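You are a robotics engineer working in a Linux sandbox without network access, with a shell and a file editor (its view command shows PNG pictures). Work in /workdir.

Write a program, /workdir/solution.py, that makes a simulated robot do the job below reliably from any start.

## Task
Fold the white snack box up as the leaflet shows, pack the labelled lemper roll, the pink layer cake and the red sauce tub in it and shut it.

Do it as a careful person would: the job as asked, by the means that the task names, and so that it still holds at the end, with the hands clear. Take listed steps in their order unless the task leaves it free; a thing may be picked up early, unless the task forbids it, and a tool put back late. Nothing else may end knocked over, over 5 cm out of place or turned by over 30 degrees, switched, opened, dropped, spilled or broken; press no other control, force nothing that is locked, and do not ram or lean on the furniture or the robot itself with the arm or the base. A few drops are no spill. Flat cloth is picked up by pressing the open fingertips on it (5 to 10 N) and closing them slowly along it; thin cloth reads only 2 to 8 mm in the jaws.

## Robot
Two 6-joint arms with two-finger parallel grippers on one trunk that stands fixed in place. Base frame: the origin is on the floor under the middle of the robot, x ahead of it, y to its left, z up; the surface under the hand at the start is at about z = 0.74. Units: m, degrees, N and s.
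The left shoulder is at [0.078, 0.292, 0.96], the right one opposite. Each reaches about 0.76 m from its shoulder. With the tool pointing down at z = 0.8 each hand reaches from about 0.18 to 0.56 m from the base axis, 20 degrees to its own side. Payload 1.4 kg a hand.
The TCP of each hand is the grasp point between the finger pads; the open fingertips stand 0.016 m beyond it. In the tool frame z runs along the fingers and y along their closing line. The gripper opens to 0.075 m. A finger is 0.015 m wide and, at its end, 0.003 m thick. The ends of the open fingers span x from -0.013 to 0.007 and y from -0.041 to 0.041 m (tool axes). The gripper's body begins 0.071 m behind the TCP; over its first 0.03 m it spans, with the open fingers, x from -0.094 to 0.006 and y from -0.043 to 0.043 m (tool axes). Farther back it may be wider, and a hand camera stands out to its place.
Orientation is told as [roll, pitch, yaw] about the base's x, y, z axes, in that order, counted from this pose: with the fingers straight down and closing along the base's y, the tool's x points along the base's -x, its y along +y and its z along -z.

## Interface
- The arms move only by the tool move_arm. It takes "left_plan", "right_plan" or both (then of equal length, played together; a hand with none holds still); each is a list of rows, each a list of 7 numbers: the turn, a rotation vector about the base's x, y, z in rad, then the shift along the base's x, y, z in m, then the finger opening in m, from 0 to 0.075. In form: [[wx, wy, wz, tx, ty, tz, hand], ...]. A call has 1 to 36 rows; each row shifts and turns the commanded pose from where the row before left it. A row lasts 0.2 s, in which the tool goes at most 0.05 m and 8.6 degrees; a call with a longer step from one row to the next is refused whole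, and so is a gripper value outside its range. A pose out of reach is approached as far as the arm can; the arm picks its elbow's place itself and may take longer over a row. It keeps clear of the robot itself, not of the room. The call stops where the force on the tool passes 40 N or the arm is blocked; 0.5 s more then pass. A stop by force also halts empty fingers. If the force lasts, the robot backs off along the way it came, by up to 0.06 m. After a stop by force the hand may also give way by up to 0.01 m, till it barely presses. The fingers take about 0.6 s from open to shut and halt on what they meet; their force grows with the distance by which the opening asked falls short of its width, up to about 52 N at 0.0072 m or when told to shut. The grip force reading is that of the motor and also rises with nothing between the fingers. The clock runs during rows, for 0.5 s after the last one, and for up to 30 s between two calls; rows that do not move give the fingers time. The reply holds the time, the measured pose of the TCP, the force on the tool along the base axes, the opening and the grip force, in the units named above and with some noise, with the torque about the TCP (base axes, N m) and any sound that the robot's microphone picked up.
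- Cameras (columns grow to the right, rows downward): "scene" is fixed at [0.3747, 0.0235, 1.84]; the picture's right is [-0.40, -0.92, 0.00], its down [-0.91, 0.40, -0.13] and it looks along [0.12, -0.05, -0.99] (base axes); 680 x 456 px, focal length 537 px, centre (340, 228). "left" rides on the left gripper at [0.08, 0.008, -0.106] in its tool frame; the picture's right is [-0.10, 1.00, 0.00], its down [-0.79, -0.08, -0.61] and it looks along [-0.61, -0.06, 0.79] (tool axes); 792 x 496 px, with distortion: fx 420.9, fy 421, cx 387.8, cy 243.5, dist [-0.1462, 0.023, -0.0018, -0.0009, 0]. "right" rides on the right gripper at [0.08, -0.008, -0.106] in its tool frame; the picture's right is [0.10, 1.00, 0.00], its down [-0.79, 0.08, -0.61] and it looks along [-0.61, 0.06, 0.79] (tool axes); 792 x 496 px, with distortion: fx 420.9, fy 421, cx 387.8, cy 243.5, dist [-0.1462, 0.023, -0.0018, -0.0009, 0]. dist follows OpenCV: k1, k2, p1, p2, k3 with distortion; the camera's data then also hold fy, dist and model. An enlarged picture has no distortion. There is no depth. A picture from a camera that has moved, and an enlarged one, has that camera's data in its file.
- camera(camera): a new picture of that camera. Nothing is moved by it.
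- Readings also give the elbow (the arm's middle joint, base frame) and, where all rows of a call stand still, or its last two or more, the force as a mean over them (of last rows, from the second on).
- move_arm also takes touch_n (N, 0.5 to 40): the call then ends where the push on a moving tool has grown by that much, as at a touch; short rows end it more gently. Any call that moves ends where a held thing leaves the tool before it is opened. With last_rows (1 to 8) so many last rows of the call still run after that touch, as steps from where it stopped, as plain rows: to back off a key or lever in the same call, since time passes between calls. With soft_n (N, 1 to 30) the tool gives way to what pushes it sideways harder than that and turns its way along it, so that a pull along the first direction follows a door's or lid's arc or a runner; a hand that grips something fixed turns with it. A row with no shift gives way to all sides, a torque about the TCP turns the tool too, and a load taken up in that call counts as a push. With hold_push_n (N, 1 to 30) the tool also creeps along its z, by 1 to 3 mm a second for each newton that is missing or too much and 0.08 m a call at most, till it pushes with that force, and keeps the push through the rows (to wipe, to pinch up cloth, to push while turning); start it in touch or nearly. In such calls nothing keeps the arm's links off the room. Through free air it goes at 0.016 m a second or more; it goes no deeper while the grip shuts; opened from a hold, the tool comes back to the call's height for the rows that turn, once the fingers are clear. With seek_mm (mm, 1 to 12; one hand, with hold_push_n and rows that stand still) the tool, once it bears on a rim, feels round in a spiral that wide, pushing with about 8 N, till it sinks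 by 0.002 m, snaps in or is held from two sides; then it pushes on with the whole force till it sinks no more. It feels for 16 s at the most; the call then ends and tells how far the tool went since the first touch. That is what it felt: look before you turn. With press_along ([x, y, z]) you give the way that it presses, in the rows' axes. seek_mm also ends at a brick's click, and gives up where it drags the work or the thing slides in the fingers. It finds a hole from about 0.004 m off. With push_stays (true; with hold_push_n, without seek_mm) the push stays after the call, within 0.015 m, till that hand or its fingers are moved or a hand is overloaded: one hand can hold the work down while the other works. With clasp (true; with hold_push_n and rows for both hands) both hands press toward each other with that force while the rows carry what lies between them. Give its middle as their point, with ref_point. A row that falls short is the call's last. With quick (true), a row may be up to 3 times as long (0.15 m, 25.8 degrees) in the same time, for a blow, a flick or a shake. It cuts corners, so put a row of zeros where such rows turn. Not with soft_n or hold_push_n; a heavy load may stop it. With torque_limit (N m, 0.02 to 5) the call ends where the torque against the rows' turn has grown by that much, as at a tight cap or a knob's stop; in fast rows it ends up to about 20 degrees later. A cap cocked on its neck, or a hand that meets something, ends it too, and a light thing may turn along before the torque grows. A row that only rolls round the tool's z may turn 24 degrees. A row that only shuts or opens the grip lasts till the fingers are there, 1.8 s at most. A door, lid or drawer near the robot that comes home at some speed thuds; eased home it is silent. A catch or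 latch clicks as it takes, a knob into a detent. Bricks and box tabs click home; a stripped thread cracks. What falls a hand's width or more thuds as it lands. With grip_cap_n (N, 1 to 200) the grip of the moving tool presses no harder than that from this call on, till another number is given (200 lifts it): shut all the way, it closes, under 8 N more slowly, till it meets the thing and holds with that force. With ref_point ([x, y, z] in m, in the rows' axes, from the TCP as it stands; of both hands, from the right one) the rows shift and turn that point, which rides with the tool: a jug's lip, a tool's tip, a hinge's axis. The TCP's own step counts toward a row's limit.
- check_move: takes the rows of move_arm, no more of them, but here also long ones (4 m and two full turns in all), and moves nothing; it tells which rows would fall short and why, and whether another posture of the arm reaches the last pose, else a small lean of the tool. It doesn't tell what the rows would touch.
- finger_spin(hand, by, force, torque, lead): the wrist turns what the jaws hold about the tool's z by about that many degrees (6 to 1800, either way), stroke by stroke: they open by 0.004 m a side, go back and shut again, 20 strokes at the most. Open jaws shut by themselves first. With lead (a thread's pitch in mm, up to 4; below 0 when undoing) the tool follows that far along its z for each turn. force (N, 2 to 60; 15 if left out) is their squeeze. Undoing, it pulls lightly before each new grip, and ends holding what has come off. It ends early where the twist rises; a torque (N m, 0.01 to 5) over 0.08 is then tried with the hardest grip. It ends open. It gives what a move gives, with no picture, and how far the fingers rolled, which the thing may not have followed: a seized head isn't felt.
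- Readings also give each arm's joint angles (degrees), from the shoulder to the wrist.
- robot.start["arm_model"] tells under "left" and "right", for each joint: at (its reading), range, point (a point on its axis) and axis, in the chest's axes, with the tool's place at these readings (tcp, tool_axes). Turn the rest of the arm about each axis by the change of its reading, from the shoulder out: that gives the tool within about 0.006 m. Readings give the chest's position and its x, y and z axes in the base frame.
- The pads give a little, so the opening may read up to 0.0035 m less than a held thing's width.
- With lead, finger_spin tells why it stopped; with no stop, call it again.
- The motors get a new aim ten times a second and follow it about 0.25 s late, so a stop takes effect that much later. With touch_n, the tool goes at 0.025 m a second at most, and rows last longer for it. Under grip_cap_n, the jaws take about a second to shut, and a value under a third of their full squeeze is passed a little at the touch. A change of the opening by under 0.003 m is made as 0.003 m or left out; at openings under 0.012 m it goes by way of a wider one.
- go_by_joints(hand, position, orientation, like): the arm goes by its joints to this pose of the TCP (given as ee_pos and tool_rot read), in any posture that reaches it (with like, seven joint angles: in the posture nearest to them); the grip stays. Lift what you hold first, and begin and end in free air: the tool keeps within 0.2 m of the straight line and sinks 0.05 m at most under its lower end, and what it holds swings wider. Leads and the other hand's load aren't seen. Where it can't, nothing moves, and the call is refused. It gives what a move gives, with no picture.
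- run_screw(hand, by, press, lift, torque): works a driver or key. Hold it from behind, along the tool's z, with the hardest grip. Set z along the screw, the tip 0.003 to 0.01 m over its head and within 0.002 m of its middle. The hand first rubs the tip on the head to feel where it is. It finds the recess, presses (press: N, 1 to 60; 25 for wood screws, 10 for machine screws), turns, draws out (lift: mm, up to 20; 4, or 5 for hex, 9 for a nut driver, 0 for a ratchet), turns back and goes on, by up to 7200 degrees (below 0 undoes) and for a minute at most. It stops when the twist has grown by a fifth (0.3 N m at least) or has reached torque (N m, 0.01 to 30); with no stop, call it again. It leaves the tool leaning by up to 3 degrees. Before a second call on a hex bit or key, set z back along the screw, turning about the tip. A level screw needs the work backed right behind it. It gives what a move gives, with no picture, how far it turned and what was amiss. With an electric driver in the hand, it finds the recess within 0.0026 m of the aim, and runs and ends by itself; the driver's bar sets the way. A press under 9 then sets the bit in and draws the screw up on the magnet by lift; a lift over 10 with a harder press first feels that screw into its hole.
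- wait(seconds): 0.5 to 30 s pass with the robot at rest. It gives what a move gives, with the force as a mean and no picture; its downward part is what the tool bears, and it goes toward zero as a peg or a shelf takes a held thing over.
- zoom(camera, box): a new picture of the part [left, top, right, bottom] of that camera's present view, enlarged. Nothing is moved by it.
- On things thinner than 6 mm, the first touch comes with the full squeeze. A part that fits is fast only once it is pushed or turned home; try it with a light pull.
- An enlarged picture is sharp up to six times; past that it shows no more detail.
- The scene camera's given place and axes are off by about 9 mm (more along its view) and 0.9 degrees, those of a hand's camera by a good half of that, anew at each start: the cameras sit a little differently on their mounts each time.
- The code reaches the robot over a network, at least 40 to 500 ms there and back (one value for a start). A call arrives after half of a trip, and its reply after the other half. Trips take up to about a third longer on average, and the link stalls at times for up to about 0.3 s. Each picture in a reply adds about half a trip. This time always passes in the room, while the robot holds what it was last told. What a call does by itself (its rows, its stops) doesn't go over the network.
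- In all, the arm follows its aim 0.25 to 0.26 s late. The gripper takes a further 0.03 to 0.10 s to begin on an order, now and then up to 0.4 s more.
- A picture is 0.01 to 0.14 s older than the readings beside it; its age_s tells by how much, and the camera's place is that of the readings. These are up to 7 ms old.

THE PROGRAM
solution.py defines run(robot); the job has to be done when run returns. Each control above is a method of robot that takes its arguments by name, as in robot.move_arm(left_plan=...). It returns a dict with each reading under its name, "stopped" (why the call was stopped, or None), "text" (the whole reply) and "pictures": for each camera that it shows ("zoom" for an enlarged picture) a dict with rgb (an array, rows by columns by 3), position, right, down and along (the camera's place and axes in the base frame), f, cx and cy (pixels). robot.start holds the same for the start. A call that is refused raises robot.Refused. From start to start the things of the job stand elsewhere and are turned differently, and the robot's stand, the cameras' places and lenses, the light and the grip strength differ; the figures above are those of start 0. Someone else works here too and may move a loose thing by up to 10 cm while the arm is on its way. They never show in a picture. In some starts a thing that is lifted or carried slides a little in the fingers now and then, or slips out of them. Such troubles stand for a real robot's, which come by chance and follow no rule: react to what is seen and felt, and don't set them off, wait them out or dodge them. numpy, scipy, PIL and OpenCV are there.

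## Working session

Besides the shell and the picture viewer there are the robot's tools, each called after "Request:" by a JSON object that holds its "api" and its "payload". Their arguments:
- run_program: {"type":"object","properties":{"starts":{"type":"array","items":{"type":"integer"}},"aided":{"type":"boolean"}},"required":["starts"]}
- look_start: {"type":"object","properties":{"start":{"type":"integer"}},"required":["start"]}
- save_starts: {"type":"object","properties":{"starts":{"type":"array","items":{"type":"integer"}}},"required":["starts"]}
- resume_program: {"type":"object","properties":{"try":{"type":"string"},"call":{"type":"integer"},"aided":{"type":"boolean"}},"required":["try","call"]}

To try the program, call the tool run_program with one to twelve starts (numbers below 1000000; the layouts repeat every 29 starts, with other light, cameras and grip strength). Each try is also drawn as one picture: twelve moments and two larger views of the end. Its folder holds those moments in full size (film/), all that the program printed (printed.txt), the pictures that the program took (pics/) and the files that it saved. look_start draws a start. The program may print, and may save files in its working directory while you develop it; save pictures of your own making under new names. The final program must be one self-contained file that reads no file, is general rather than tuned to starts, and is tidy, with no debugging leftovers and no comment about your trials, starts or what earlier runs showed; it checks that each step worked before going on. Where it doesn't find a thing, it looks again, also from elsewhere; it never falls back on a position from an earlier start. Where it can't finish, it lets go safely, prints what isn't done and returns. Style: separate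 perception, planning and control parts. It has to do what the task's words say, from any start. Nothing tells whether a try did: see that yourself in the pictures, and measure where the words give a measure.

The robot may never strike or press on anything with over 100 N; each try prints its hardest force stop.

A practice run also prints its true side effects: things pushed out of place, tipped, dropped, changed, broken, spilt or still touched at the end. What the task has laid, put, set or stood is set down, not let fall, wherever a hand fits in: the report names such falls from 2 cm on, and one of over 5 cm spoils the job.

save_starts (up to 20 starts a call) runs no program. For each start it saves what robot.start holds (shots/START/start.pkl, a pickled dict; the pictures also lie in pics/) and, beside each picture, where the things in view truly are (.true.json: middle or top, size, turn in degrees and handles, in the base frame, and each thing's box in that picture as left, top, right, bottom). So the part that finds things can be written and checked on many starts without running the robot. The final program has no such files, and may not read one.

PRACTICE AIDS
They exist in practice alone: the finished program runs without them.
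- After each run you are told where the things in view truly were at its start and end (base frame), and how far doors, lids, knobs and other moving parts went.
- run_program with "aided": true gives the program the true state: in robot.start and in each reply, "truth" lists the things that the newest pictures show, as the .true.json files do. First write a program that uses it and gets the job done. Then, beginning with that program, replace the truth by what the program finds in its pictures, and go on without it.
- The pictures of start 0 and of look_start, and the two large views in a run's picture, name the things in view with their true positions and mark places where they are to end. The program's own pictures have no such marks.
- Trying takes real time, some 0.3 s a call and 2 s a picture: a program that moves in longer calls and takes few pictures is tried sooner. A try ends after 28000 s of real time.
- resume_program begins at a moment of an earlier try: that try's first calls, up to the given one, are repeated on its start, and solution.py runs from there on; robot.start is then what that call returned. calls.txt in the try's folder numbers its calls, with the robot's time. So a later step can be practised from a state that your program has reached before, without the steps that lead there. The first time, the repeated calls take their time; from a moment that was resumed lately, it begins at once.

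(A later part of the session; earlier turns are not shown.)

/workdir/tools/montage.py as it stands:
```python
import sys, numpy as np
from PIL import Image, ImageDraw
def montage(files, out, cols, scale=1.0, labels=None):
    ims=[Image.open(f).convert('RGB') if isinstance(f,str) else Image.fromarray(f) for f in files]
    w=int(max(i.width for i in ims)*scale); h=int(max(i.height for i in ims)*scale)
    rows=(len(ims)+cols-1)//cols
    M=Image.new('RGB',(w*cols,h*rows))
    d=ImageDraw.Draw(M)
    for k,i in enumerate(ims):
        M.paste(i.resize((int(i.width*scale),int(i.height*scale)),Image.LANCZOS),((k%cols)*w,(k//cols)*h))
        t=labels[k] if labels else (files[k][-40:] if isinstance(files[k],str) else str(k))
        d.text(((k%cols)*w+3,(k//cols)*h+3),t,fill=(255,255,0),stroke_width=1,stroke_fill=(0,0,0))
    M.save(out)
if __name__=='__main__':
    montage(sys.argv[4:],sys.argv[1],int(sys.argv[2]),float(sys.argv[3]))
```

View /workdir/view/a.png

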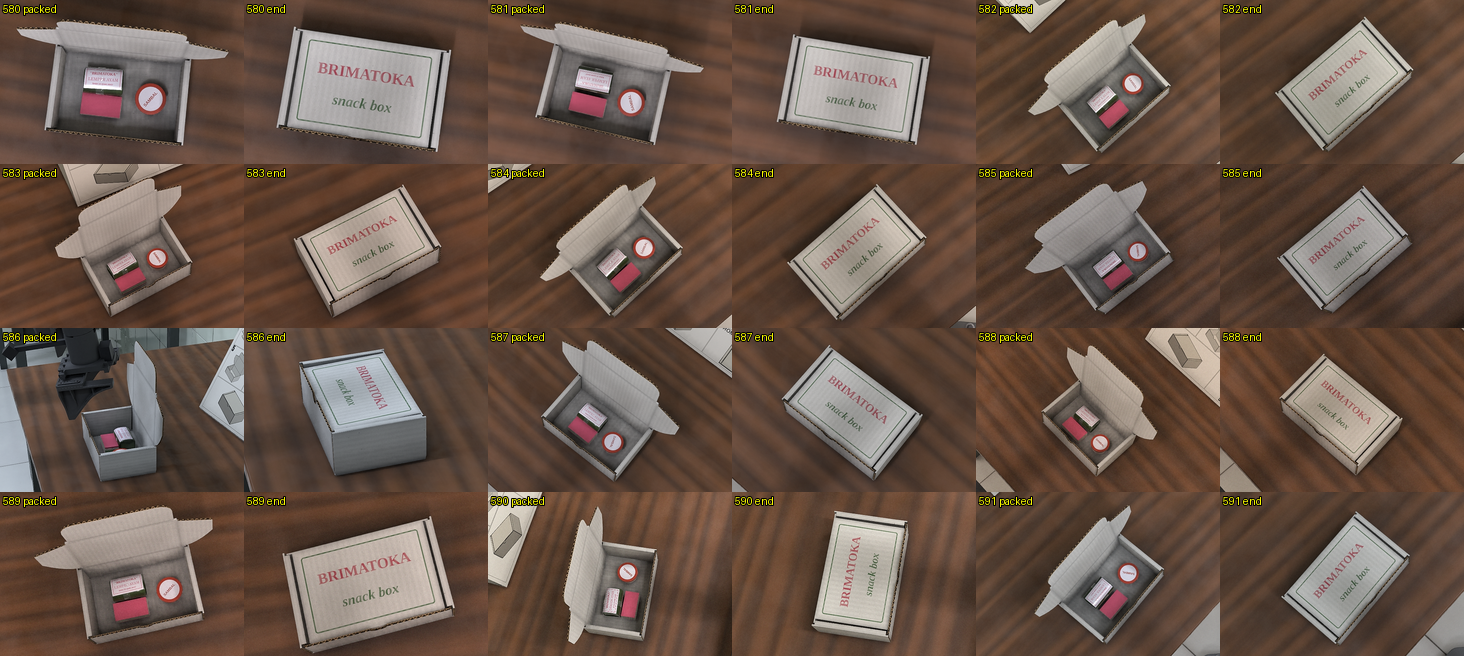

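```bash
cd /workdir && rm -f view/b.png; python3 tools/montage.py view/b.png 4 0.42 $(ls runs/155_start586/pics/*_right.png runs/155_start586/pics/*_left.png | sort | tail -8)
```

```text
(no output)
```

View /workdir/view/b.png

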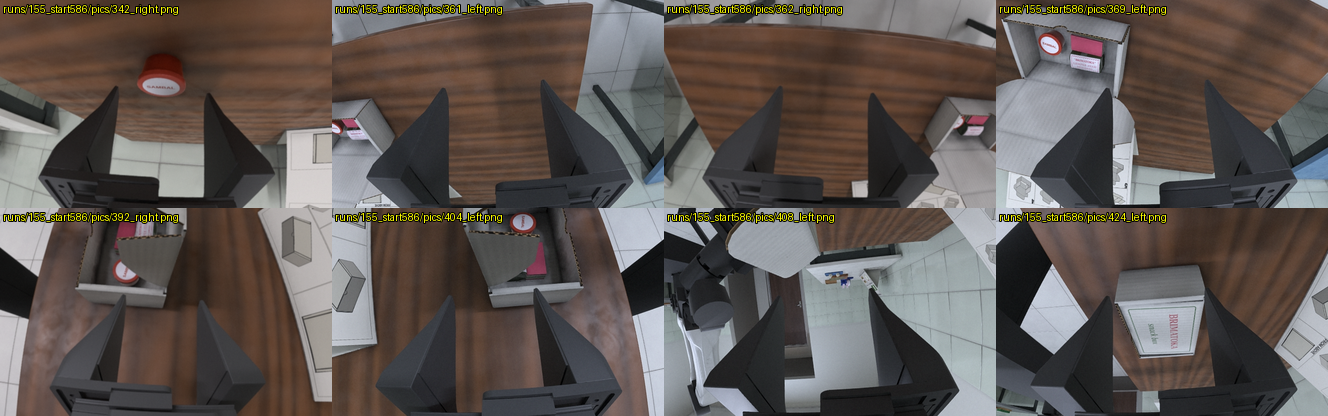

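```bash
cd /workdir
cmp solution.py dev/solution155.py && echo same
```

```text
same
```

Request:
{"api": "run_program", "payload": {"starts": [592,593,594,595,596,597,598,599,600,601,602,603]}}

```text
start 592: the program ran to its end; ended at 772 s after 370 calls; force stops 1, the hardest at 40 N; side effects: none; picture: runs/156_start592/film.png
truly, at the start (base frame, m): white snack box middle [0.41, -0.198, 0.741], turned -49.0 degrees; labelled lemper roll middle [0.492, 0.176, 0.757], turned -26.0 degrees; white snack box inside top [0.413, -0.196, 0.743], turned -49.0 degrees; pink layer cake middle [0.258, 0.075, 0.751], turned 73.0 degrees; red sauce tub middle [0.314, -0.522, 0.753], turned 105.0 degrees; white snack box left inner wall middle [0.277, -0.046, 0.741], turned to 0.0 degrees (shut 90.0, open 0.0); white snack box left wall top middle [0.3, -0.073, 0.741], turned to 0.0 degrees (shut 90.0, open 0.0); white snack box left outer wall middle [0.324, -0.1, 0.741], turned to 0.0 degrees (shut 90.0, open 0.0); white snack box left back ear middle [0.399, -0.045, 0.741], turned to 0.0 degrees (shut 90.0, open 0.0); white snack box front wall middle [0.339, -0.26, 0.741], turned to 0.0 degrees (shut 90.0, open 0.0); white snack box left front ear middle [0.26, -0.167, 0.741], turned to -0.0 degrees (shut 90.0, open 0.0); white snack box left lid wing middle [0.478, 0.008, 0.741], turned to 0.0 degrees (shut 90.0, open 0.0); white snack box right front ear middle [0.42, -0.352, 0.741], turned to -0.0 degrees (shut 90.0, open 0.0); white snack box back wall middle [0.481, -0.137, 0.741], turned to -0.0 degrees (shut 90.0, open 0.0); white snack box right outer wall middle [0.496, -0.297, 0.741], turned to 0.0 degrees (shut 90.0,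 open 0.0); white snack box lid middle [0.551, -0.076, 0.741], turned to -0.0 degrees (shut 90.0, open 0.0)
truly, at the end (base frame, m): white snack box middle [0.436, -0.001, 0.741], turned -89.0 degrees; white snack box left wall top middle [0.434, 0.095, 0.807], turned to 87.9 degrees (shut 90.0, open 0.0); white snack box left front ear middle [0.4, 0.094, 0.773], turned to 89.5 degrees (shut 90.0, open 0.0); white snack box right front ear middle [0.404, -0.096, 0.773], turned to 89.5 degrees (shut 90.0, open 0.0); white snack box right wall top middle [0.438, -0.096, 0.807], turned to 88.6 degrees (shut 90.0, open 0.0); white snack box left outer wall middle [0.434, 0.098, 0.774], turned to 89.6 degrees (shut 90.0, open 0.0); white snack box left inner wall middle [0.434, 0.091, 0.775], turned to 91.5 degrees (shut 90.0, open 0.0); white snack box left lid wing middle [0.435, 0.086, 0.78], turned to 90.5 degrees (shut 90.0, open 0.0); white snack box right outer wall middle [0.438, -0.099, 0.774], turned to 89.6 degrees (shut 90.0, open 0.0); white snack box right inner wall middle [0.438, -0.092, 0.775], turned to 90.8 degrees (shut 90.0, open 0.0); white snack box right lid wing middle [0.438, -0.087, 0.78], turned to 91.7 degrees (shut 90.0, open 0.0); white snack box front wall middle [0.374, -0.002, 0.774], turned to 89.2 degrees (shut 90.0, open 0.0); white snack box tuck flap middle [0.377, -0.002, 0.773], turned to 88.6 degrees (shut 90.0, open 0.0)
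truly, parts that move: white snack box left inner wall turns from 90 (shut) to 0 (open) degrees: 0 at the start, 0 to 121.1 on the way, 91.5 at the end; white snack box left wall top turns from 90 (shut) to 0 (open) degrees: 0 at the start, 0 to 90.7 on the way, 87.9 at the end; white snack box left outer wall turns from 90 (shut) to 0 (open) degrees: 0 at the start, -1.8 to 90.4 on the way, 89.6 at the end; white snack box left back ear turns from 90 (shut) to 0 (open) degrees: 0 at the start, 0 to 115.4 on the way, 89.6 at the end; white snack box front wall turns from 90 (shut) to 0 (open) degrees: 0 at the start, -3.3 to 117.2 on the way, 89.2 at the end; white snack box left front ear turns from 90 (shut) to 0 (open) degrees: -0 at the start, -0 to 91.1 on the way, 89.5 at the end; white snack box left lid wing turns from 90 (shut) to 0 (open) degrees: 0 at the start, 0 to 172 on the way, 90.5 at the end; white snack box right front ear turns from 90 (shut) to 0 (open) degrees: -0 at the start, -0 to 91 on the way, 89.5 at the end
Trying again: the lemper roll is not where it was.
The box is folded, packed and shut.

start 593: the program ran to its end; ended at 744 s after 407 calls; force stops 0; side effects: none; picture: runs/156_start593/film.png
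truly, at the start (base frame, m): white snack box middle [0.355, -0.19, 0.741], turned -180.0 degrees; labelled lemper roll middle [0.569, 0.079, 0.757], turned -8.0 degrees; white snack box inside top [0.355, -0.194, 0.743], turned -180.0 degrees; pink layer cake middle [0.422, 0.215, 0.751], turned -25.0 degrees; red sauce tub middle [0.399, -0.62, 0.753], turned -3.0 degrees; white snack box back wall middle [0.355, -0.284, 0.741], turned to -0.0 degrees (shut 90.0, open 0.0); white snack box right back ear middle [0.232, -0.283, 0.741], turned to 0.0 degrees (shut 90.0, open 0.0); white snack box right outer wall middle [0.224, -0.19, 0.741], turned to -0.0 degrees (shut 90.0, open 0.0); white snack box lid middle [0.355, -0.376, 0.741], turned to -0.0 degrees (shut 90.0, open 0.0); white snack box right lid wing middle [0.244, -0.377, 0.741], turned to 0.0 degrees (shut 90.0, open 0.0); white snack box front wall middle [0.355, -0.096, 0.741], turned to 0.0 degrees (shut 90.0, open 0.0); white snack box left back ear middle [0.477, -0.283, 0.741], turned to 0.0 degrees (shut 90.0, open 0.0); white snack box right front ear middle [0.232, -0.097, 0.741], turned to -0.0 degrees (shut 90.0, open 0.0); white snack box left outer wall middle [0.486, -0.19, 0.741], turned to 0.0 degrees (shut 90.0, open 0.0); white snack box left lid wing middle [0.466, -0.377, 0.741], turned to 0.0 degrees (shut 90.0, open 0.0); white snack box left wall top middle [0.522, -0.19, 0.741], turned to 0.0 degrees (shut 90.0, open 0.0)
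truly, at the end (base frame, m): white snack box middle [0.427, 0.011, 0.741], turned -86.0 degrees; white snack box right wall top middle [0.434, -0.084, 0.807], turned to 88.4 degrees (shut 90.0, open 0.0); white snack box right outer wall middle [0.434, -0.087, 0.774], turned to 89.6 degrees (shut 90.0, open 0.0); white snack box right inner wall middle [0.433, -0.08, 0.775], turned to 91.0 degrees (shut 90.0, open 0.0); white snack box right lid wing middle [0.433, -0.075, 0.78], turned to 91.3 degrees (shut 90.0, open 0.0); white snack box left wall top middle [0.421, 0.106, 0.807], turned to 88.1 degrees (shut 90.0, open 0.0); white snack box left front ear middle [0.387, 0.104, 0.773], turned to 89.5 degrees (shut 90.0, open 0.0); white snack box left lid wing middle [0.422, 0.098, 0.78], turned to 90.7 degrees (shut 90.0, open 0.0); white snack box left outer wall middle [0.421, 0.11, 0.774], turned to 89.6 degrees (shut 90.0, open 0.0); white snack box left inner wall middle [0.421, 0.103, 0.775], turned to 91.3 degrees (shut 90.0, open 0.0); white snack box lid middle [0.428, 0.011, 0.804], turned to 91.1 degrees (shut 90.0, open 0.0); white snack box front wall middle [0.366, 0.007, 0.774], turned to 89.2 degrees (shut 90.0, open 0.0); white snack box tuck flap middle [0.369, 0.008, 0.773], turned to 88.6 degrees (shut 90.0, open 0.0)
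truly, parts that move: white snack box back wall turns from 90 (shut) to 0 (open) degrees: -0 at the start, -0 to 139.1 on the way, 91.1 at the end; white snack box right back ear turns from 90 (shut) to 0 (open) degrees: 0 at the start, 0 to 119.8 on the way, 89.6 at the end; white snack box right outer wall turns from 90 (shut) to 0 (open) degrees: -0 at the start, -0 to 90.3 on the way, 89.6 at the end; white snack box lid turns from 90 (shut) to 0 (open) degrees: -0 at the start, -4.8 to 91.1 on the way, 91.1 at the end; white snack box right lid wing turns from 90 (shut) to 0 (open) degrees: 0 at the start, 0 to 172 on the way, 91.3 at the end; white snack box front wall turns from 90 (shut) to 0 (open) degrees: 0 at the start, -4.6 to 117.2 on the way, 89.2 at the end; white snack box left back ear turns from 90 (shut) to 0 (open) degrees: 0 at the start, -2.9 to 107 on the way, 89.6 at the end; white snack box right front ear turns from 90 (shut) to 0 (open) degrees: -0 at the start, -0 to 91.4 on the way, 89.5 at the end
The box is folded, packed and shut.

start 594: the program ran to its end; ended at 662 s after 341 calls; force stops 2, the hardest at 40 N; side effects: none; picture: runs/156_start594/film.png
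truly, at the start (base frame, m): white snack box middle [0.368, 0.118, 0.741], turned -148.0 degrees; labelled lemper roll middle [0.306, 0.317, 0.757], turned -152.0 degrees; white snack box inside top [0.37, 0.115, 0.743], turned -148.0 degrees; pink layer cake middle [0.443, 0.348, 0.751], turned -47.0 degrees; red sauce tub middle [0.418, -0.27, 0.753], turned -20.0 degrees; white snack box right back ear middle [0.315, -0.026, 0.741], turned to 0.0 degrees (shut 90.0, open 0.0); white snack box right wall top middle [0.227, 0.029, 0.741], turned to -0.0 degrees (shut 90.0, open 0.0); white snack box right inner wall middle [0.198, 0.01, 0.741], turned to -0.0 degrees (shut 90.0, open 0.0); white snack box right outer wall middle [0.258, 0.048, 0.741], turned to -0.0 degrees (shut 90.0, open 0.0); white snack box right lid wing middle [0.375, -0.1, 0.741], turned to 0.0 degrees (shut 90.0, open 0.0); white snack box back wall middle [0.419, 0.039, 0.741], turned to -0.0 degrees (shut 90.0, open 0.0); white snack box right front ear middle [0.215, 0.131, 0.741], turned to -0.0 degrees (shut 90.0, open 0.0); white snack box front wall middle [0.318, 0.197, 0.741], turned to 0.0 degrees (shut 90.0, open 0.0); white snack box lid middle [0.468, -0.039, 0.741], turned to -0.0 degrees (shut 90.0, open 0.0); white snack box left front ear middle [0.422, 0.262, 0.741], turned to -0.0 degrees (shut 90.0, open 0.0); white snack box tuck flap middle [0.516, -0.114, 0.741], turned to -0.0 degrees (shut 90.0, open 0.0)
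truly, at the end (base frame, m): white snack box middle [0.425, 0.013, 0.741], turned -85.0 degrees; white snack box left wall top middle [0.417, 0.108, 0.807], turned to 87.5 degrees (shut 90.0, open 0.0); white snack box left outer wall middle [0.416, 0.112, 0.774], turned to 89.6 degrees (shut 90.0, open 0.0); white snack box right front ear middle [0.4, -0.084, 0.773], turned to 89.5 degrees (shut 90.0, open 0.0); white snack box right wall top middle [0.434, -0.081, 0.807], turned to 88.0 degrees (shut 90.0, open 0.0); white snack box left inner wall middle [0.417, 0.104, 0.775], turned to 91.9 degrees (shut 90.0, open 0.0); white snack box left lid wing middle [0.418, 0.099, 0.78], turned to 91.8 degrees (shut 90.0, open 0.0); white snack box right outer wall middle [0.435, -0.085, 0.774], turned to 89.6 degrees (shut 90.0, open 0.0); white snack box right inner wall middle [0.434, -0.078, 0.775], turned to 91.3 degrees (shut 90.0, open 0.0); white snack box right lid wing middle [0.434, -0.072, 0.78], turned to 92.4 degrees (shut 90.0, open 0.0); white snack box front wall middle [0.364, 0.008, 0.774], turned to 89.2 degrees (shut 90.0, open 0.0); white snack box tuck flap middle [0.367, 0.008, 0.773], turned to 88.6 degrees (shut 90.0, open 0.0); white snack box lid middle [0.426, 0.014, 0.804], turned to 91.1 degrees (shut 90.0, open 0.0)
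truly, parts that move: white snack box right back ear turns from 90 (shut) to 0 (open) degrees: 0 at the start, 0 to 121.7 on the way, 89.5 at the end; white snack box right wall top turns from 90 (shut) to 0 (open) degrees: -0 at the start, -0.1 to 90.5 on the way, 88 at the end; white snack box right inner wall turns from 90 (shut) to 0 (open) degrees: -0 at the start, -0 to 114.7 on the way, 91.3 at the end; white snack box right outer wall turns from 90 (shut) to 0 (open) degrees: -0 at the start, -0 to 90.3 on the way, 89.6 at the end; white snack box right lid wing turns from 90 (shut) to 0 (open) degrees: 0 at the start, 0 to 172 on the way, 92.4 at the end; white snack box back wall turns from 90 (shut) to 0 (open) degrees: -0 at the start, -0 to 138.8 on the way, 91.1 at the end; white snack box right front ear turns from 90 (shut) to 0 (open) degrees: -0 at the start, -0 to 91.4 on the way, 89.5 at the end; white snack box front wall turns from 90 (shut) to 0 (open) degrees: 0 at the start, -3.4 to 117.1 on the way, 89.2 at the end
The box is folded, packed and shut.

start 595: the program ran to its end; ended at 858 s after 384 calls; force stops 0; side effects: none; picture: runs/156_start595/film.png
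truly, at the start (base frame, m): white snack box middle [0.445, -0.114, 0.741], turned -71.0 degrees; labelled lemper roll middle [0.416, 0.283, 0.757], turned 18.0 degrees; white snack box inside top [0.449, -0.113, 0.743], turned -71.0 degrees; pink layer cake middle [0.549, 0.203, 0.751], turned 162.0 degrees; red sauce tub middle [0.404, -0.402, 0.753], turned 171.0 degrees; white snack box front wall middle [0.356, -0.144, 0.741], turned to 0.0 degrees (shut 90.0, open 0.0); white snack box left front ear middle [0.318, -0.028, 0.741], turned to -0.0 degrees (shut 90.0, open 0.0); white snack box right front ear middle [0.397, -0.26, 0.741], turned to -0.0 degrees (shut 90.0, open 0.0); white snack box left inner wall middle [0.38, 0.077, 0.741], turned to 0.0 degrees (shut 90.0, open 0.0); white snack box left wall top middle [0.391, 0.044, 0.741], turned to 0.0 degrees (shut 90.0, open 0.0); white snack box left outer wall middle [0.403, 0.01, 0.741], turned to 0.0 degrees (shut 90.0, open 0.0); white snack box right outer wall middle [0.487, -0.238, 0.741], turned to 0.0 degrees (shut 90.0, open 0.0); white snack box right wall top middle [0.499, -0.272, 0.741], turned to 0.0 degrees (shut 90.0, open 0.0); white snack box back wall middle [0.534, -0.084, 0.741], turned to -0.0 degrees (shut 90.0, open 0.0); white snack box right inner wall middle [0.51, -0.306, 0.741], turned to 0.0 degrees (shut 90.0, open 0.0); white snack box left back ear middle [0.493, 0.032, 0.741], turned to 0.0 degrees (shut 90.0, open 0.0)
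truly, at the end (base frame, m): white snack box middle [0.422, 0.015, 0.741], turned -86.0 degrees; white snack box left wall top middle [0.416, 0.11, 0.807], turned to 87.5 degrees (shut 90.0, open 0.0); white snack box left front ear middle [0.382, 0.108, 0.773], turned to 89.5 degrees (shut 90.0, open 0.0); white snack box right front ear middle [0.394, -0.082, 0.773], turned to 89.5 degrees (shut 90.0, open 0.0); white snack box right wall top middle [0.428, -0.08, 0.807], turned to 87.5 degrees (shut 90.0, open 0.0); white snack box left outer wall middle [0.416, 0.113, 0.774], turned to 89.6 degrees (shut 90.0, open 0.0); white snack box left inner wall middle [0.416, 0.106, 0.775], turned to 91.8 degrees (shut 90.0, open 0.0); white snack box left lid wing middle [0.417, 0.1, 0.78], turned to 92.6 degrees (shut 90.0, open 0.0); white snack box right outer wall middle [0.428, -0.084, 0.774], turned to 89.6 degrees (shut 90.0, open 0.0); white snack box right inner wall middle [0.428, -0.077, 0.775], turned to 91.8 degrees (shut 90.0, open 0.0); white snack box right lid wing middle [0.428, -0.071, 0.78], turned to 92.7 degrees (shut 90.0, open 0.0); white snack box front wall middle [0.36, 0.011, 0.774], turned to 89.3 degrees (shut 90.0, open 0.0); white snack box tuck flap middle [0.363, 0.011, 0.773], turned to 88.5 degrees (shut 90.0, open 0.0); white snack box lid middle [0.422, 0.015, 0.804], turned to 91.1 degrees (shut 90.0, open 0.0)
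truly, parts that move: white snack box front wall turns from 90 (shut) to 0 (open) degrees: 0 at the start, -3.2 to 117 on the way, 89.3 at the end; white snack box left front ear turns from 90 (shut) to 0 (open) degrees: -0 at the start, -0 to 91.4 on the way, 89.5 at the end; white snack box right front ear turns from 90 (shut) to 0 (open) degrees: -0 at the start, -0.2 to 91.4 on the way, 89.5 at the end; white snack box left inner wall turns from 90 (shut) to 0 (open) degrees: 0 at the start, -0.1 to 120.4 on the way, 91.8 at the end; white snack box left wall top turns from 90 (shut) to 0 (open) degrees: 0 at the start, 0 to 90.3 on the way, 87.5 at the end; white snack box left outer wall turns from 90 (shut) to 0 (open) degrees: 0 at the start, 0 to 90.4 on the way, 89.6 at the end; white snack box right outer wall turns from 90 (shut) to 0 (open) degrees: 0 at the start, -2 to 90.4 on the way, 89.6 at the end; white snack box right wall top turns from 90 (shut) to 0 (open) degrees: 0 at the start, 0 to 89.8 on the way, 87.5 at the end
Trying again: the lemper roll is not in the fingers.
The box is folded, packed and shut.

start 596: the program ran to its end; ended at 718 s after 348 calls; force stops 0; side effects: none; picture: runs/156_start596/film.png
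truly, at the start (base frame, m): white snack box middle [0.476, -0.036, 0.741], turned 35.0 degrees; labelled lemper roll middle [0.491, 0.357, 0.757], turned 178.0 degrees; white snack box inside top [0.473, -0.033, 0.743], turned 35.0 degrees; pink layer cake middle [0.54, 0.252, 0.751], turned 40.0 degrees; red sauce tub middle [0.473, -0.343, 0.753], turned -113.0 degrees; white snack box tuck flap middle [0.318, 0.19, 0.741], turned to -0.0 degrees (shut 90.0, open 0.0); white snack box lid middle [0.369, 0.117, 0.741], turned to -0.0 degrees (shut 90.0, open 0.0); white snack box left lid wing middle [0.277, 0.054, 0.741], turned to 0.0 degrees (shut 90.0, open 0.0); white snack box back wall middle [0.422, 0.041, 0.741], turned to -0.0 degrees (shut 90.0, open 0.0); white snack box right lid wing middle [0.46, 0.181, 0.741], turned to 0.0 degrees (shut 90.0, open 0.0); white snack box left back ear middle [0.322, -0.03, 0.741], turned to 0.0 degrees (shut 90.0, open 0.0); white snack box right back ear middle [0.523, 0.11, 0.741], turned to 0.0 degrees (shut 90.0, open 0.0); white snack box left outer wall middle [0.368, -0.111, 0.741], turned to -0.0 degrees (shut 90.0, open 0.0); white snack box left wall top middle [0.339, -0.131, 0.741], turned to -0.0 degrees (shut 90.0, open 0.0); white snack box left inner wall middle [0.31, -0.152, 0.741], turned to -0.0 degrees (shut 90.0, open 0.0); white snack box right outer wall middle [0.583, 0.039, 0.741], turned to 0.0 degrees (shut 90.0, open 0.0)
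truly, at the end (base frame, m): white snack box middle [0.428, -0.004, 0.741], turned -89.0 degrees; white snack box left wall top middle [0.425, 0.091, 0.807], turned to 88.8 degrees (shut 90.0, open 0.0); white snack box left front ear middle [0.391, 0.09, 0.773], turned to 89.5 degrees (shut 90.0, open 0.0); white snack box left outer wall middle [0.425, 0.095, 0.774], turned to 89.6 degrees (shut 90.0, open 0.0); white snack box right front ear middle [0.395, -0.1, 0.773], turned to 89.5 degrees (shut 90.0, open 0.0); white snack box right wall top middle [0.43, -0.099, 0.807], turned to 89.5 degrees (shut 90.0, open 0.0); white snack box left inner wall middle [0.425, 0.087, 0.775], turned to 90.6 degrees (shut 90.0, open 0.0); white snack box left lid wing middle [0.426, 0.082, 0.78], turned to 91.5 degrees (shut 90.0, open 0.0); white snack box right outer wall middle [0.43, -0.102, 0.774], turned to 89.6 degrees (shut 90.0, open 0.0); white snack box right inner wall middle [0.43, -0.095, 0.775], turned to 89.9 degrees (shut 90.0, open 0.0); white snack box right lid wing middle [0.43, -0.09, 0.78], turned to 92.6 degrees (shut 90.0, open 0.0); white snack box front wall middle [0.366, -0.005, 0.774], turned to 89.2 degrees (shut 90.0, open 0.0); white snack box tuck flap middle [0.369, -0.005, 0.773], turned to 88.6 degrees (shut 90.0, open 0.0); white snack box lid middle [0.428, -0.004, 0.804], turned to 91.0 degrees (shut 90.0, open 0.0)
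truly, parts that move: white snack box tuck flap turns from 90 (shut) to 0 (open) degrees: -0 at the start, -0 to 132.7 on the way, 88.6 at the end; white snack box lid turns from 90 (shut) to 0 (open) degrees: -0 at the start, -4.7 to 91.1 on the way, 91 at the end; white snack box left lid wing turns from 90 (shut) to 0 (open) degrees: 0 at the start, 0 to 172 on the way, 91.5 at the end; white snack box back wall turns from 90 (shut) to 0 (open) degrees: -0 at the start, -0 to 140.2 on the way, 91.2 at the end; white snack box right lid wing turns from 90 (shut) to 0 (open) degrees: 0 at the start, 0 to 172 on the way, 92.6 at the end; white snack box left back ear turns from 90 (shut) to 0 (open) degrees: 0 at the start, -0.1 to 116.1 on the way, 89.6 at the end; white snack box right back ear turns from 90 (shut) to 0 (open) degrees: 0 at the start, -4.7 to 101.9 on the way, 89.5 at the end; white snack box left outer wall turns from 90 (shut) to 0 (open) degrees: -0 at the start, -0 to 90.3 on the way, 89.6 at the end
The box is folded, packed and shut.

start 597: the program ran to its end; ended at 735 s after 366 calls; force stops 0; side effects: none; picture: runs/156_start597/film.png
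truly, at the start (base frame, m): white snack box middle [0.577, -0.238, 0.741], turned 130.0 degrees; labelled lemper roll middle [0.681, 0.054, 0.757], turned 83.0 degrees; white snack box inside top [0.574, -0.24, 0.743], turned 130.0 degrees; pink layer cake middle [0.43, 0.071, 0.751], turned -123.0 degrees; red sauce tub middle [0.403, -0.547, 0.753], turned -168.0 degrees; white snack box right lid wing middle [0.362, -0.273, 0.741], turned to 0.0 degrees (shut 90.0, open 0.0); white snack box right back ear middle [0.427, -0.203, 0.741], turned to 0.0 degrees (shut 90.0, open 0.0); white snack box lid middle [0.434, -0.358, 0.741], turned to -0.0 degrees (shut 90.0, open 0.0); white snack box tuck flap middle [0.366, -0.415, 0.741], turned to -0.0 degrees (shut 90.0, open 0.0); white snack box back wall middle [0.505, -0.298, 0.741], turned to -0.0 degrees (shut 90.0, open 0.0); white snack box right wall top middle [0.47, -0.11, 0.741], turned to 0.0 degrees (shut 90.0, open 0.0); white snack box right outer wall middle [0.493, -0.137, 0.741], turned to 0.0 degrees (shut 90.0, open 0.0); white snack box right inner wall middle [0.447, -0.083, 0.741], turned to 0.0 degrees (shut 90.0, open 0.0); white snack box left lid wing middle [0.505, -0.443, 0.741], turned to 0.0 degrees (shut 90.0, open 0.0); white snack box right front ear middle [0.569, -0.084, 0.741], turned to -0.0 degrees (shut 90.0, open 0.0); white snack box left back ear middle [0.585, -0.391, 0.741], turned to 0.0 degrees (shut 90.0, open 0.0)
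truly, at the end (base frame, m): white snack box middle [0.43, 0.0, 0.741], turned -89.0 degrees; white snack box left wall top middle [0.429, 0.095, 0.807], turned to 87.3 degrees (shut 90.0, open 0.0); white snack box left front ear middle [0.394, 0.095, 0.773], turned to 89.5 degrees (shut 90.0, open 0.0); white snack box left outer wall middle [0.429, 0.098, 0.774], turned to 89.6 degrees (shut 90.0, open 0.0); white snack box left inner wall middle [0.429, 0.091, 0.775], turned to 92.0 degrees (shut 90.0, open 0.0); white snack box left lid wing middle [0.429, 0.087, 0.78], turned to 89.9 degrees (shut 90.0, open 0.0); white snack box right wall top middle [0.431, -0.095, 0.807], turned to 88.3 degrees (shut 90.0, open 0.0); white snack box right outer wall middle [0.431, -0.099, 0.774], turned to 89.6 degrees (shut 90.0, open 0.0); white snack box right inner wall middle [0.431, -0.092, 0.775], turned to 91.1 degrees (shut 90.0, open 0.0); white snack box right lid wing middle [0.431, -0.087, 0.78], turned to 91.0 degrees (shut 90.0, open 0.0); white snack box front wall middle [0.368, -0.001, 0.774], turned to 89.2 degrees (shut 90.0, open 0.0); white snack box tuck flap middle [0.371, -0.001, 0.773], turned to 88.6 degrees (shut 90.0, open 0.0); white snack box lid middle [0.43, 0.0, 0.804], turned to 91.1 degrees (shut 90.0, open 0.0)
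truly, parts that move: white snack box right lid wing turns from 90 (shut) to 0 (open) degrees: 0 at the start, 0 to 172 on the way, 91 at the end; white snack box right back ear turns from 90 (shut) to 0 (open) degrees: 0 at the start, -1.1 to 117.3 on the way, 89.5 at the end; white snack box lid turns from 90 (shut) to 0 (open) degrees: -0 at the start, -4.2 to 91.1 on the way, 91.1 at the end; white snack box tuck flap turns from 90 (shut) to 0 (open) degrees: -0 at the start, -0 to 132.3 on the way, 88.6 at the end; white snack box back wall turns from 90 (shut) to 0 (open) degrees: -0 at the start, -0 to 138.9 on the way, 91.2 at the end; white snack box right wall top turns from 90 (shut) to 0 (open) degrees: 0 at the start, 0 to 90.7 on the way, 88.3 at the end; white snack box right outer wall turns from 90 (shut) to 0 (open) degrees: 0 at the start, 0 to 90.4 on the way, 89.6 at the end; white snack box right inner wall turns from 90 (shut) to 0 (open) degrees: 0 at the start, 0 to 120.3 on the way, 91.1 at the end
Trying again: the lemper roll is not where it was.
The box is folded, packed and shut.

start 598: the program ran to its end; ended at 755 s after 375 calls; force stops 0; side effects: none; picture: runs/156_start598/film.png
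truly, at the start (base frame, m): white snack box middle [0.503, -0.262, 0.741], turned -8.0 degrees; labelled lemper roll middle [0.655, 0.149, 0.757], turned -122.0 degrees; white snack box inside top [0.503, -0.258, 0.743], turned -8.0 degrees; pink layer cake middle [0.425, 0.073, 0.751], turned -149.0 degrees; red sauce tub middle [0.441, -0.605, 0.753], turned -19.0 degrees; white snack box left inner wall middle [0.302, -0.233, 0.741], turned to 0.0 degrees (shut 90.0, open 0.0); white snack box left wall top middle [0.337, -0.238, 0.741], turned to 0.0 degrees (shut 90.0, open 0.0); white snack box left outer wall middle [0.373, -0.243, 0.741], turned to 0.0 degrees (shut 90.0, open 0.0); white snack box left front ear middle [0.368, -0.336, 0.741], turned to -0.0 degrees (shut 90.0, open 0.0); white snack box left back ear middle [0.394, -0.153, 0.741], turned to 0.0 degrees (shut 90.0, open 0.0); white snack box front wall middle [0.489, -0.354, 0.741], turned to 0.0 degrees (shut 90.0, open 0.0); white snack box left lid wing middle [0.419, -0.061, 0.741], turned to 0.0 degrees (shut 90.0, open 0.0); white snack box back wall middle [0.516, -0.168, 0.741], turned to -0.0 degrees (shut 90.0, open 0.0); white snack box lid middle [0.529, -0.077, 0.741], turned to -0.0 degrees (shut 90.0, open 0.0); white snack box right outer wall middle [0.632, -0.28, 0.741], turned to 0.0 degrees (shut 90.0, open 0.0); white snack box right front ear middle [0.611, -0.371, 0.741], turned to -0.0 degrees (shut 90.0, open 0.0)
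truly, at the end (base frame, m): white snack box middle [0.432, 0.002, 0.741], turned -87.0 degrees; white snack box left wall top middle [0.427, 0.097, 0.807], turned to 88.8 degrees (shut 90.0, open 0.0); white snack box left front ear middle [0.393, 0.095, 0.773], turned to 89.5 degrees (shut 90.0, open 0.0); white snack box left outer wall middle [0.427, 0.1, 0.774], turned to 89.6 degrees (shut 90.0, open 0.0); white snack box right wall top middle [0.436, -0.093, 0.807], turned to 88.5 degrees (shut 90.0, open 0.0); white snack box left inner wall middle [0.427, 0.093, 0.775], turned to 90.6 degrees (shut 90.0, open 0.0); white snack box left lid wing middle [0.428, 0.088, 0.78], turned to 91.1 degrees (shut 90.0, open 0.0); white snack box right outer wall middle [0.436, -0.096, 0.774], turned to 89.6 degrees (shut 90.0, open 0.0); white snack box right inner wall middle [0.436, -0.089, 0.775], turned to 90.9 degrees (shut 90.0, open 0.0); white snack box right lid wing middle [0.436, -0.084, 0.78], turned to 91.3 degrees (shut 90.0, open 0.0); white snack box front wall middle [0.37, -0.001, 0.774], turned to 89.3 degrees (shut 90.0, open 0.0); white snack box tuck flap middle [0.373, -0.001, 0.773], turned to 88.5 degrees (shut 90.0, open 0.0); white snack box lid middle [0.432, 0.002, 0.804], turned to 91.1 degrees (shut 90.0, open 0.0)
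truly, parts that move: white snack box left inner wall turns from 90 (shut) to 0 (open) degrees: 0 at the start, 0 to 117.1 on the way, 90.6 at the end; white snack box left wall top turns from 90 (shut) to 0 (open) degrees: 0 at the start, 0 to 90.4 on the way, 88.8 at the end; white snack box left outer wall turns from 90 (shut) to 0 (open) degrees: 0 at the start, -1.8 to 90.3 on the way, 89.6 at the end; white snack box left front ear turns from 90 (shut) to 0 (open) degrees: -0 at the start, -0 to 91.3 on the way, 89.5 at the end; white snack box left back ear turns from 90 (shut) to 0 (open) degrees: 0 at the start, -0.8 to 117.6 on the way, 89.6 at the end; white snack box front wall turns from 90 (shut) to 0 (open) degrees: 0 at the start, -4.1 to 117.1 on the way, 89.3 at the end; white snack box left lid wing turns from 90 (shut) to 0 (open) degrees: 0 at the start, 0 to 172 on the way, 91.1 at the end; white snack box back wall turns from 90 (shut) to 0 (open) degrees: -0 at the start, -0 to 138.8 on the way, 91.1 at the end
The box is folded, packed and shut.

start 599: the program ran to its end; ended at 693 s after 361 calls; force stops 1, the hardest at 40 N; side effects: none; picture: runs/156_start599/film.png
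truly, at the start (base frame, m): white snack box middle [0.418, 0.006, 0.741], turned -142.0 degrees; labelled lemper roll middle [0.371, 0.225, 0.757], turned -58.0 degrees; white snack box inside top [0.42, 0.003, 0.743], turned -142.0 degrees; pink layer cake middle [0.586, 0.264, 0.751], turned 23.0 degrees; red sauce tub middle [0.553, -0.323, 0.753], turned 121.0 degrees; white snack box front wall middle [0.36, 0.08, 0.741], turned to 0.0 degrees (shut 90.0, open 0.0); white snack box left front ear middle [0.458, 0.154, 0.741], turned to -0.0 degrees (shut 90.0, open 0.0); white snack box right inner wall middle [0.258, -0.118, 0.741], turned to -0.0 degrees (shut 90.0, open 0.0); white snack box right wall top middle [0.286, -0.097, 0.741], turned to -0.0 degrees (shut 90.0, open 0.0); white snack box right outer wall middle [0.315, -0.075, 0.741], turned to -0.0 degrees (shut 90.0, open 0.0); white snack box right front ear middle [0.264, 0.004, 0.741], turned to -0.0 degrees (shut 90.0, open 0.0); white snack box right back ear middle [0.378, -0.142, 0.741], turned to 0.0 degrees (shut 90.0, open 0.0); white snack box left outer wall middle [0.521, 0.086, 0.741], turned to 0.0 degrees (shut 90.0, open 0.0); white snack box left wall top middle [0.55, 0.108, 0.741], turned to 0.0 degrees (shut 90.0, open 0.0); white snack box left inner wall middle [0.578, 0.13, 0.741], turned to 0.0 degrees (shut 90.0, open 0.0); white snack box right lid wing middle [0.445, -0.21, 0.741], turned to 0.0 degrees (shut 90.0, open 0.0)
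truly, at the end (base frame, m): white snack box middle [0.436, -0.001, 0.741], turned -87.0 degrees; white snack box left wall top middle [0.432, 0.094, 0.807], turned to 87.8 degrees (shut 90.0, open 0.0); white snack box left front ear middle [0.398, 0.093, 0.773], turned to 89.5 degrees (shut 90.0, open 0.0); white snack box left outer wall middle [0.432, 0.098, 0.774], turned to 89.6 degrees (shut 90.0, open 0.0); white snack box right front ear middle [0.406, -0.097, 0.773], turned to 89.5 degrees (shut 90.0, open 0.0); white snack box right wall top middle [0.441, -0.096, 0.807], turned to 88.4 degrees (shut 90.0, open 0.0); white snack box left inner wall middle [0.432, 0.091, 0.775], turned to 91.6 degrees (shut 90.0, open 0.0); white snack box left lid wing middle [0.433, 0.086, 0.78], turned to 90.5 degrees (shut 90.0, open 0.0); white snack box right outer wall middle [0.441, -0.099, 0.774], turned to 89.6 degrees (shut 90.0, open 0.0); white snack box right inner wall middle [0.44, -0.092, 0.775], turned to 90.9 degrees (shut 90.0, open 0.0); white snack box right lid wing middle [0.441, -0.087, 0.78], turned to 90.8 degrees (shut 90.0, open 0.0); white snack box front wall middle [0.374, -0.004, 0.774], turned to 89.2 degrees (shut 90.0, open 0.0)
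truly, parts that move: white snack box front wall turns from 90 (shut) to 0 (open) degrees: 0 at the start, -4.2 to 117.3 on the way, 89.2 at the end; white snack box left front ear turns from 90 (shut) to 0 (open) degrees: -0 at the start, -0 to 90.9 on the way, 89.5 at the end; white snack box right inner wall turns from 90 (shut) to 0 (open) degrees: -0 at the start, -0 to 110.9 on the way, 90.9 at the end; white snack box right wall top turns from 90 (shut) to 0 (open) degrees: -0 at the start, -0 to 90.3 on the way, 88.4 at the end; white snack box right outer wall turns from 90 (shut) to 0 (open) degrees: -0 at the start, -0 to 90.2 on the way, 89.6 at the end; white snack box right front ear turns from 90 (shut) to 0 (open) degrees: -0 at the start, -0 to 91.4 on the way, 89.5 at the end; white snack box right back ear turns from 90 (shut) to 0 (open) degrees: 0 at the start, -0.1 to 116.3 on the way, 89.5 at the end; white snack box left outer wall turns from 90 (shut) to 0 (open) degrees: 0 at the start, -1.9 to 90 on the way, 89.6 at the end
The box is folded, packed and shut.

start 600: the program ran to its end; ended at 780 s after 387 calls; force stops 0; side effects: none; picture: runs/156_start600/film.png
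truly, at the start (base frame, m): white snack box middle [0.429, -0.056, 0.741], turned -113.0 degrees; labelled lemper roll middle [0.552, 0.339, 0.757], turned 153.0 degrees; white snack box inside top [0.433, -0.057, 0.743], turned -113.0 degrees; pink layer cake middle [0.463, 0.274, 0.751], turned 41.0 degrees; red sauce tub middle [0.489, -0.52, 0.753], turned -9.0 degrees; white snack box right outer wall middle [0.378, -0.176, 0.741], turned to 0.0 degrees (shut 90.0, open 0.0); white snack box right wall top middle [0.363, -0.209, 0.741], turned to 0.0 degrees (shut 90.0, open 0.0); white snack box right front ear middle [0.296, -0.132, 0.741], turned to -0.0 degrees (shut 90.0, open 0.0); white snack box right inner wall middle [0.35, -0.242, 0.741], turned to 0.0 degrees (shut 90.0, open 0.0); white snack box right back ear middle [0.466, -0.205, 0.741], turned to 0.0 degrees (shut 90.0, open 0.0); white snack box front wall middle [0.343, -0.019, 0.741], turned to 0.0 degrees (shut 90.0, open 0.0); white snack box left front ear middle [0.392, 0.093, 0.741], turned to -0.0 degrees (shut 90.0, open 0.0); white snack box back wall middle [0.516, -0.093, 0.741], turned to -0.0 degrees (shut 90.0, open 0.0); white snack box right lid wing middle [0.558, -0.231, 0.741], turned to 0.0 degrees (shut 90.0, open 0.0); white snack box left outer wall middle [0.48, 0.065, 0.741], turned to 0.0 degrees (shut 90.0, open 0.0); white snack box left wall top middle [0.494, 0.098, 0.741], turned to 0.0 degrees (shut 90.0, open 0.0)
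truly, at the end (base frame, m): white snack box middle [0.427, 0.003, 0.741], turned -89.0 degrees; white snack box left wall top middle [0.426, 0.099, 0.807], turned to 88.5 degrees (shut 90.0, open 0.0); white snack box left front ear middle [0.392, 0.098, 0.773], turned to 89.5 degrees (shut 90.0, open 0.0); white snack box left outer wall middle [0.426, 0.102, 0.774], turned to 89.6 degrees (shut 90.0, open 0.0); white snack box right wall top middle [0.429, -0.092, 0.807], turned to 88.4 degrees (shut 90.0, open 0.0); white snack box right front ear middle [0.394, -0.092, 0.773], turned to 89.5 degrees (shut 90.0, open 0.0); white snack box left inner wall middle [0.426, 0.095, 0.775], turned to 90.9 degrees (shut 90.0, open 0.0); white snack box left lid wing middle [0.426, 0.09, 0.78], turned to 91.3 degrees (shut 90.0, open 0.0); white snack box right outer wall middle [0.429, -0.095, 0.774], turned to 89.6 degrees (shut 90.0, open 0.0); white snack box right inner wall middle [0.429, -0.088, 0.775], turned to 91.0 degrees (shut 90.0, open 0.0); white snack box right lid wing middle [0.429, -0.084, 0.78], turned to 90.0 degrees (shut 90.0, open 0.0); white snack box front wall middle [0.365, 0.002, 0.774], turned to 89.2 degrees (shut 90.0, open 0.0); white snack box tuck flap middle [0.368, 0.002, 0.773], turned to 88.6 degrees (shut 90.0, open 0.0); white snack box lid middle [0.428, 0.003, 0.804], turned to 91.0 degrees (shut 90.0, open 0.0)
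truly, parts that move: white snack box right outer wall turns from 90 (shut) to 0 (open) degrees: 0 at the start, 0 to 90.3 on the way, 89.6 at the end; white snack box right wall top turns from 90 (shut) to 0 (open) degrees: 0 at the start, 0 to 90.6 on the way, 88.4 at the end; white snack box right front ear turns from 90 (shut) to 0 (open) degrees: -0 at the start, -0 to 91.5 on the way, 89.5 at the end; white snack box right inner wall turns from 90 (shut) to 0 (open) degrees: 0 at the start, 0 to 114.4 on the way, 91 at the end; white snack box right back ear turns from 90 (shut) to 0 (open) degrees: 0 at the start, -0.9 to 117.3 on the way, 89.6 at the end; white snack box front wall turns from 90 (shut) to 0 (open) degrees: 0 at the start, -3.8 to 116.9 on the way, 89.2 at the end; white snack box left front ear turns from 90 (shut) to 0 (open) degrees: -0 at the start, -0 to 91.7 on the way, 89.5 at the end; white snack box back wall turns from 90 (shut) to 0 (open) degrees: -0 at the start, -0 to 138.8 on the way, 91.2 at the end
Trying again: stopped in row 5 (left hand): the held thing left the tool; the commanded pose is now the measured one.
Trying again: a wing of the lid does not stay bent.
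The box is folded, packed and shut.

start 601: the program ran to its end; ended at 758 s after 373 calls; force stops 0; side effects: none; picture: runs/156_start601/film.png
truly, at the start (base frame, m): white snack box middle [0.441, -0.286, 0.741], turned -14.0 degrees; labelled lemper roll middle [0.508, 0.186, 0.757], turned 0.0 degrees; white snack box inside top [0.442, -0.282, 0.743], turned -14.0 degrees; pink layer cake middle [0.301, 0.123, 0.751], turned -131.0 degrees; red sauce tub middle [0.302, -0.483, 0.753], turned 166.0 degrees; white snack box left wall top middle [0.279, -0.246, 0.741], turned to 0.0 degrees (shut 90.0, open 0.0); white snack box left outer wall middle [0.313, -0.255, 0.741], turned to 0.0 degrees (shut 90.0, open 0.0); white snack box left inner wall middle [0.244, -0.238, 0.741], turned to 0.0 degrees (shut 90.0, open 0.0); white snack box left front ear middle [0.3, -0.347, 0.741], turned to -0.0 degrees (shut 90.0, open 0.0); white snack box left lid wing middle [0.377, -0.078, 0.741], turned to 0.0 degrees (shut 90.0, open 0.0); white snack box left back ear middle [0.344, -0.167, 0.741], turned to 0.0 degrees (shut 90.0, open 0.0); white snack box front wall middle [0.419, -0.377, 0.741], turned to 0.0 degrees (shut 90.0, open 0.0); white snack box back wall middle [0.463, -0.194, 0.741], turned to -0.0 degrees (shut 90.0, open 0.0); white snack box tuck flap middle [0.506, -0.018, 0.741], turned to -0.0 degrees (shut 90.0, open 0.0); white snack box lid middle [0.485, -0.105, 0.741], turned to -0.0 degrees (shut 90.0, open 0.0); white snack box right front ear middle [0.538, -0.405, 0.741], turned to -0.0 degrees (shut 90.0, open 0.0)
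truly, at the end (base frame, m): white snack box middle [0.434, 0.005, 0.741], turned -87.0 degrees; white snack box left wall top middle [0.429, 0.1, 0.807], turned to 88.3 degrees (shut 90.0, open 0.0); white snack box left front ear middle [0.395, 0.098, 0.773], turned to 89.5 degrees (shut 90.0, open 0.0); white snack box left outer wall middle [0.429, 0.103, 0.774], turned to 89.6 degrees (shut 90.0, open 0.0); white snack box right front ear middle [0.405, -0.092, 0.773], turned to 89.5 degrees (shut 90.0, open 0.0); white snack box right wall top middle [0.44, -0.09, 0.807], turned to 90.2 degrees (shut 90.0, open 0.0); white snack box left inner wall middle [0.429, 0.096, 0.775], turned to 91.0 degrees (shut 90.0, open 0.0); white snack box left lid wing middle [0.43, 0.091, 0.78], turned to 91.6 degrees (shut 90.0, open 0.0); white snack box right outer wall middle [0.44, -0.094, 0.774], turned to 89.6 degrees (shut 90.0, open 0.0); white snack box right inner wall middle [0.44, -0.086, 0.774], turned to 89.1 degrees (shut 90.0, open 0.0); white snack box right lid wing middle [0.44, -0.081, 0.78], turned to 92.2 degrees (shut 90.0, open 0.0); white snack box front wall middle [0.373, 0.001, 0.774], turned to 89.2 degrees (shut 90.0, open 0.0); white snack box tuck flap middle [0.376, 0.002, 0.773], turned to 88.6 degrees (shut 90.0, open 0.0); white snack box lid middle [0.435, 0.005, 0.804], turned to 91.0 degrees (shut 90.0, open 0.0)
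truly, parts that move: white snack box left wall top turns from 90 (shut) to 0 (open) degrees: 0 at the start, -0.3 to 91 on the way, 88.3 at the end; white snack box left outer wall turns from 90 (shut) to 0 (open) degrees: 0 at the start, 0 to 90.4 on the way, 89.6 at the end; white snack box left inner wall turns from 90 (shut) to 0 (open) degrees: 0 at the start, -0.2 to 123 on the way, 91 at the end; white snack box left front ear turns from 90 (shut) to 0 (open) degrees: -0 at the start, -0 to 91.4 on the way, 89.5 at the end; white snack box left lid wing turns from 90 (shut) to 0 (open) degrees: 0 at the start, 0 to 172 on the way, 91.6 at the end; white snack box left back ear turns from 90 (shut) to 0 (open) degrees: 0 at the start, -0.9 to 118.8 on the way, 89.6 at the end; white snack box front wall turns from 90 (shut) to 0 (open) degrees: 0 at the start, -3.6 to 116.8 on the way, 89.2 at the end; white snack box back wall turns from 90 (shut) to 0 (open) degrees: -0 at the start, -0 to 138.9 on the way, 91.2 at the end
Trying again: a side wall is not between the fingers.
The box is folded, packed and shut.

start 602: the program ran to its end; ended at 663 s after 338 calls; force stops 1, the hardest at 40 N; side effects: none; picture: runs/156_start602/film.png
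truly, at the start (base frame, m): white snack box middle [0.43, -0.215, 0.741], turned 9.0 degrees; labelled lemper roll middle [0.301, 0.141, 0.757], turned 118.0 degrees; white snack box inside top [0.43, -0.211, 0.743], turned 9.0 degrees; pink layer cake middle [0.562, 0.156, 0.751], turned -134.0 degrees; red sauce tub middle [0.539, -0.519, 0.753], turned -57.0 degrees; white snack box left lid wing middle [0.293, -0.046, 0.741], turned to 0.0 degrees (shut 90.0, open 0.0); white snack box tuck flap middle [0.39, 0.057, 0.741], turned to -0.0 degrees (shut 90.0, open 0.0); white snack box lid middle [0.403, -0.031, 0.741], turned to -0.0 degrees (shut 90.0, open 0.0); white snack box left back ear middle [0.296, -0.142, 0.741], turned to 0.0 degrees (shut 90.0, open 0.0); white snack box left wall top middle [0.265, -0.24, 0.741], turned to 0.0 degrees (shut 90.0, open 0.0); white snack box back wall middle [0.417, -0.122, 0.741], turned to -0.0 degrees (shut 90.0, open 0.0); white snack box left outer wall middle [0.301, -0.235, 0.741], turned to -0.0 degrees (shut 90.0, open 0.0); white snack box left inner wall middle [0.231, -0.245, 0.741], turned to 0.0 degrees (shut 90.0, open 0.0); white snack box left front ear middle [0.323, -0.325, 0.741], turned to -0.0 degrees (shut 90.0, open 0.0); white snack box right lid wing middle [0.513, -0.013, 0.741], turned to 0.0 degrees (shut 90.0, open 0.0); white snack box front wall middle [0.444, -0.308, 0.741], turned to 0.0 degrees (shut 90.0, open 0.0)
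truly, at the end (base frame, m): white snack box middle [0.423, -0.006, 0.741], turned -91.0 degrees; white snack box left wall top middle [0.424, 0.09, 0.807], turned to 88.0 degrees (shut 90.0, open 0.0); white snack box left front ear middle [0.39, 0.09, 0.773], turned to 89.5 degrees (shut 90.0, open 0.0); white snack box left outer wall middle [0.424, 0.093, 0.774], turned to 89.6 degrees (shut 90.0, open 0.0); white snack box left inner wall middle [0.424, 0.086, 0.775], turned to 91.4 degrees (shut 90.0, open 0.0); white snack box left lid wing middle [0.424, 0.081, 0.78], turned to 91.6 degrees (shut 90.0, open 0.0); white snack box right wall top middle [0.421, -0.101, 0.807], turned to 89.0 degrees (shut 90.0, open 0.0); white snack box right outer wall middle [0.421, -0.104, 0.774], turned to 89.6 degrees (shut 90.0, open 0.0); white snack box right inner wall middle [0.421, -0.097, 0.775], turned to 90.3 degrees (shut 90.0, open 0.0); white snack box right lid wing middle [0.422, -0.092, 0.78], turned to 90.4 degrees (shut 90.0, open 0.0); white snack box front wall middle [0.361, -0.005, 0.774], turned to 89.2 degrees (shut 90.0, open 0.0); white snack box tuck flap middle [0.364, -0.005, 0.773], turned to 88.6 degrees (shut 90.0, open 0.0); white snack box lid middle [0.423, -0.006, 0.804], turned to 91.1 degrees (shut 90.0, open 0.0)
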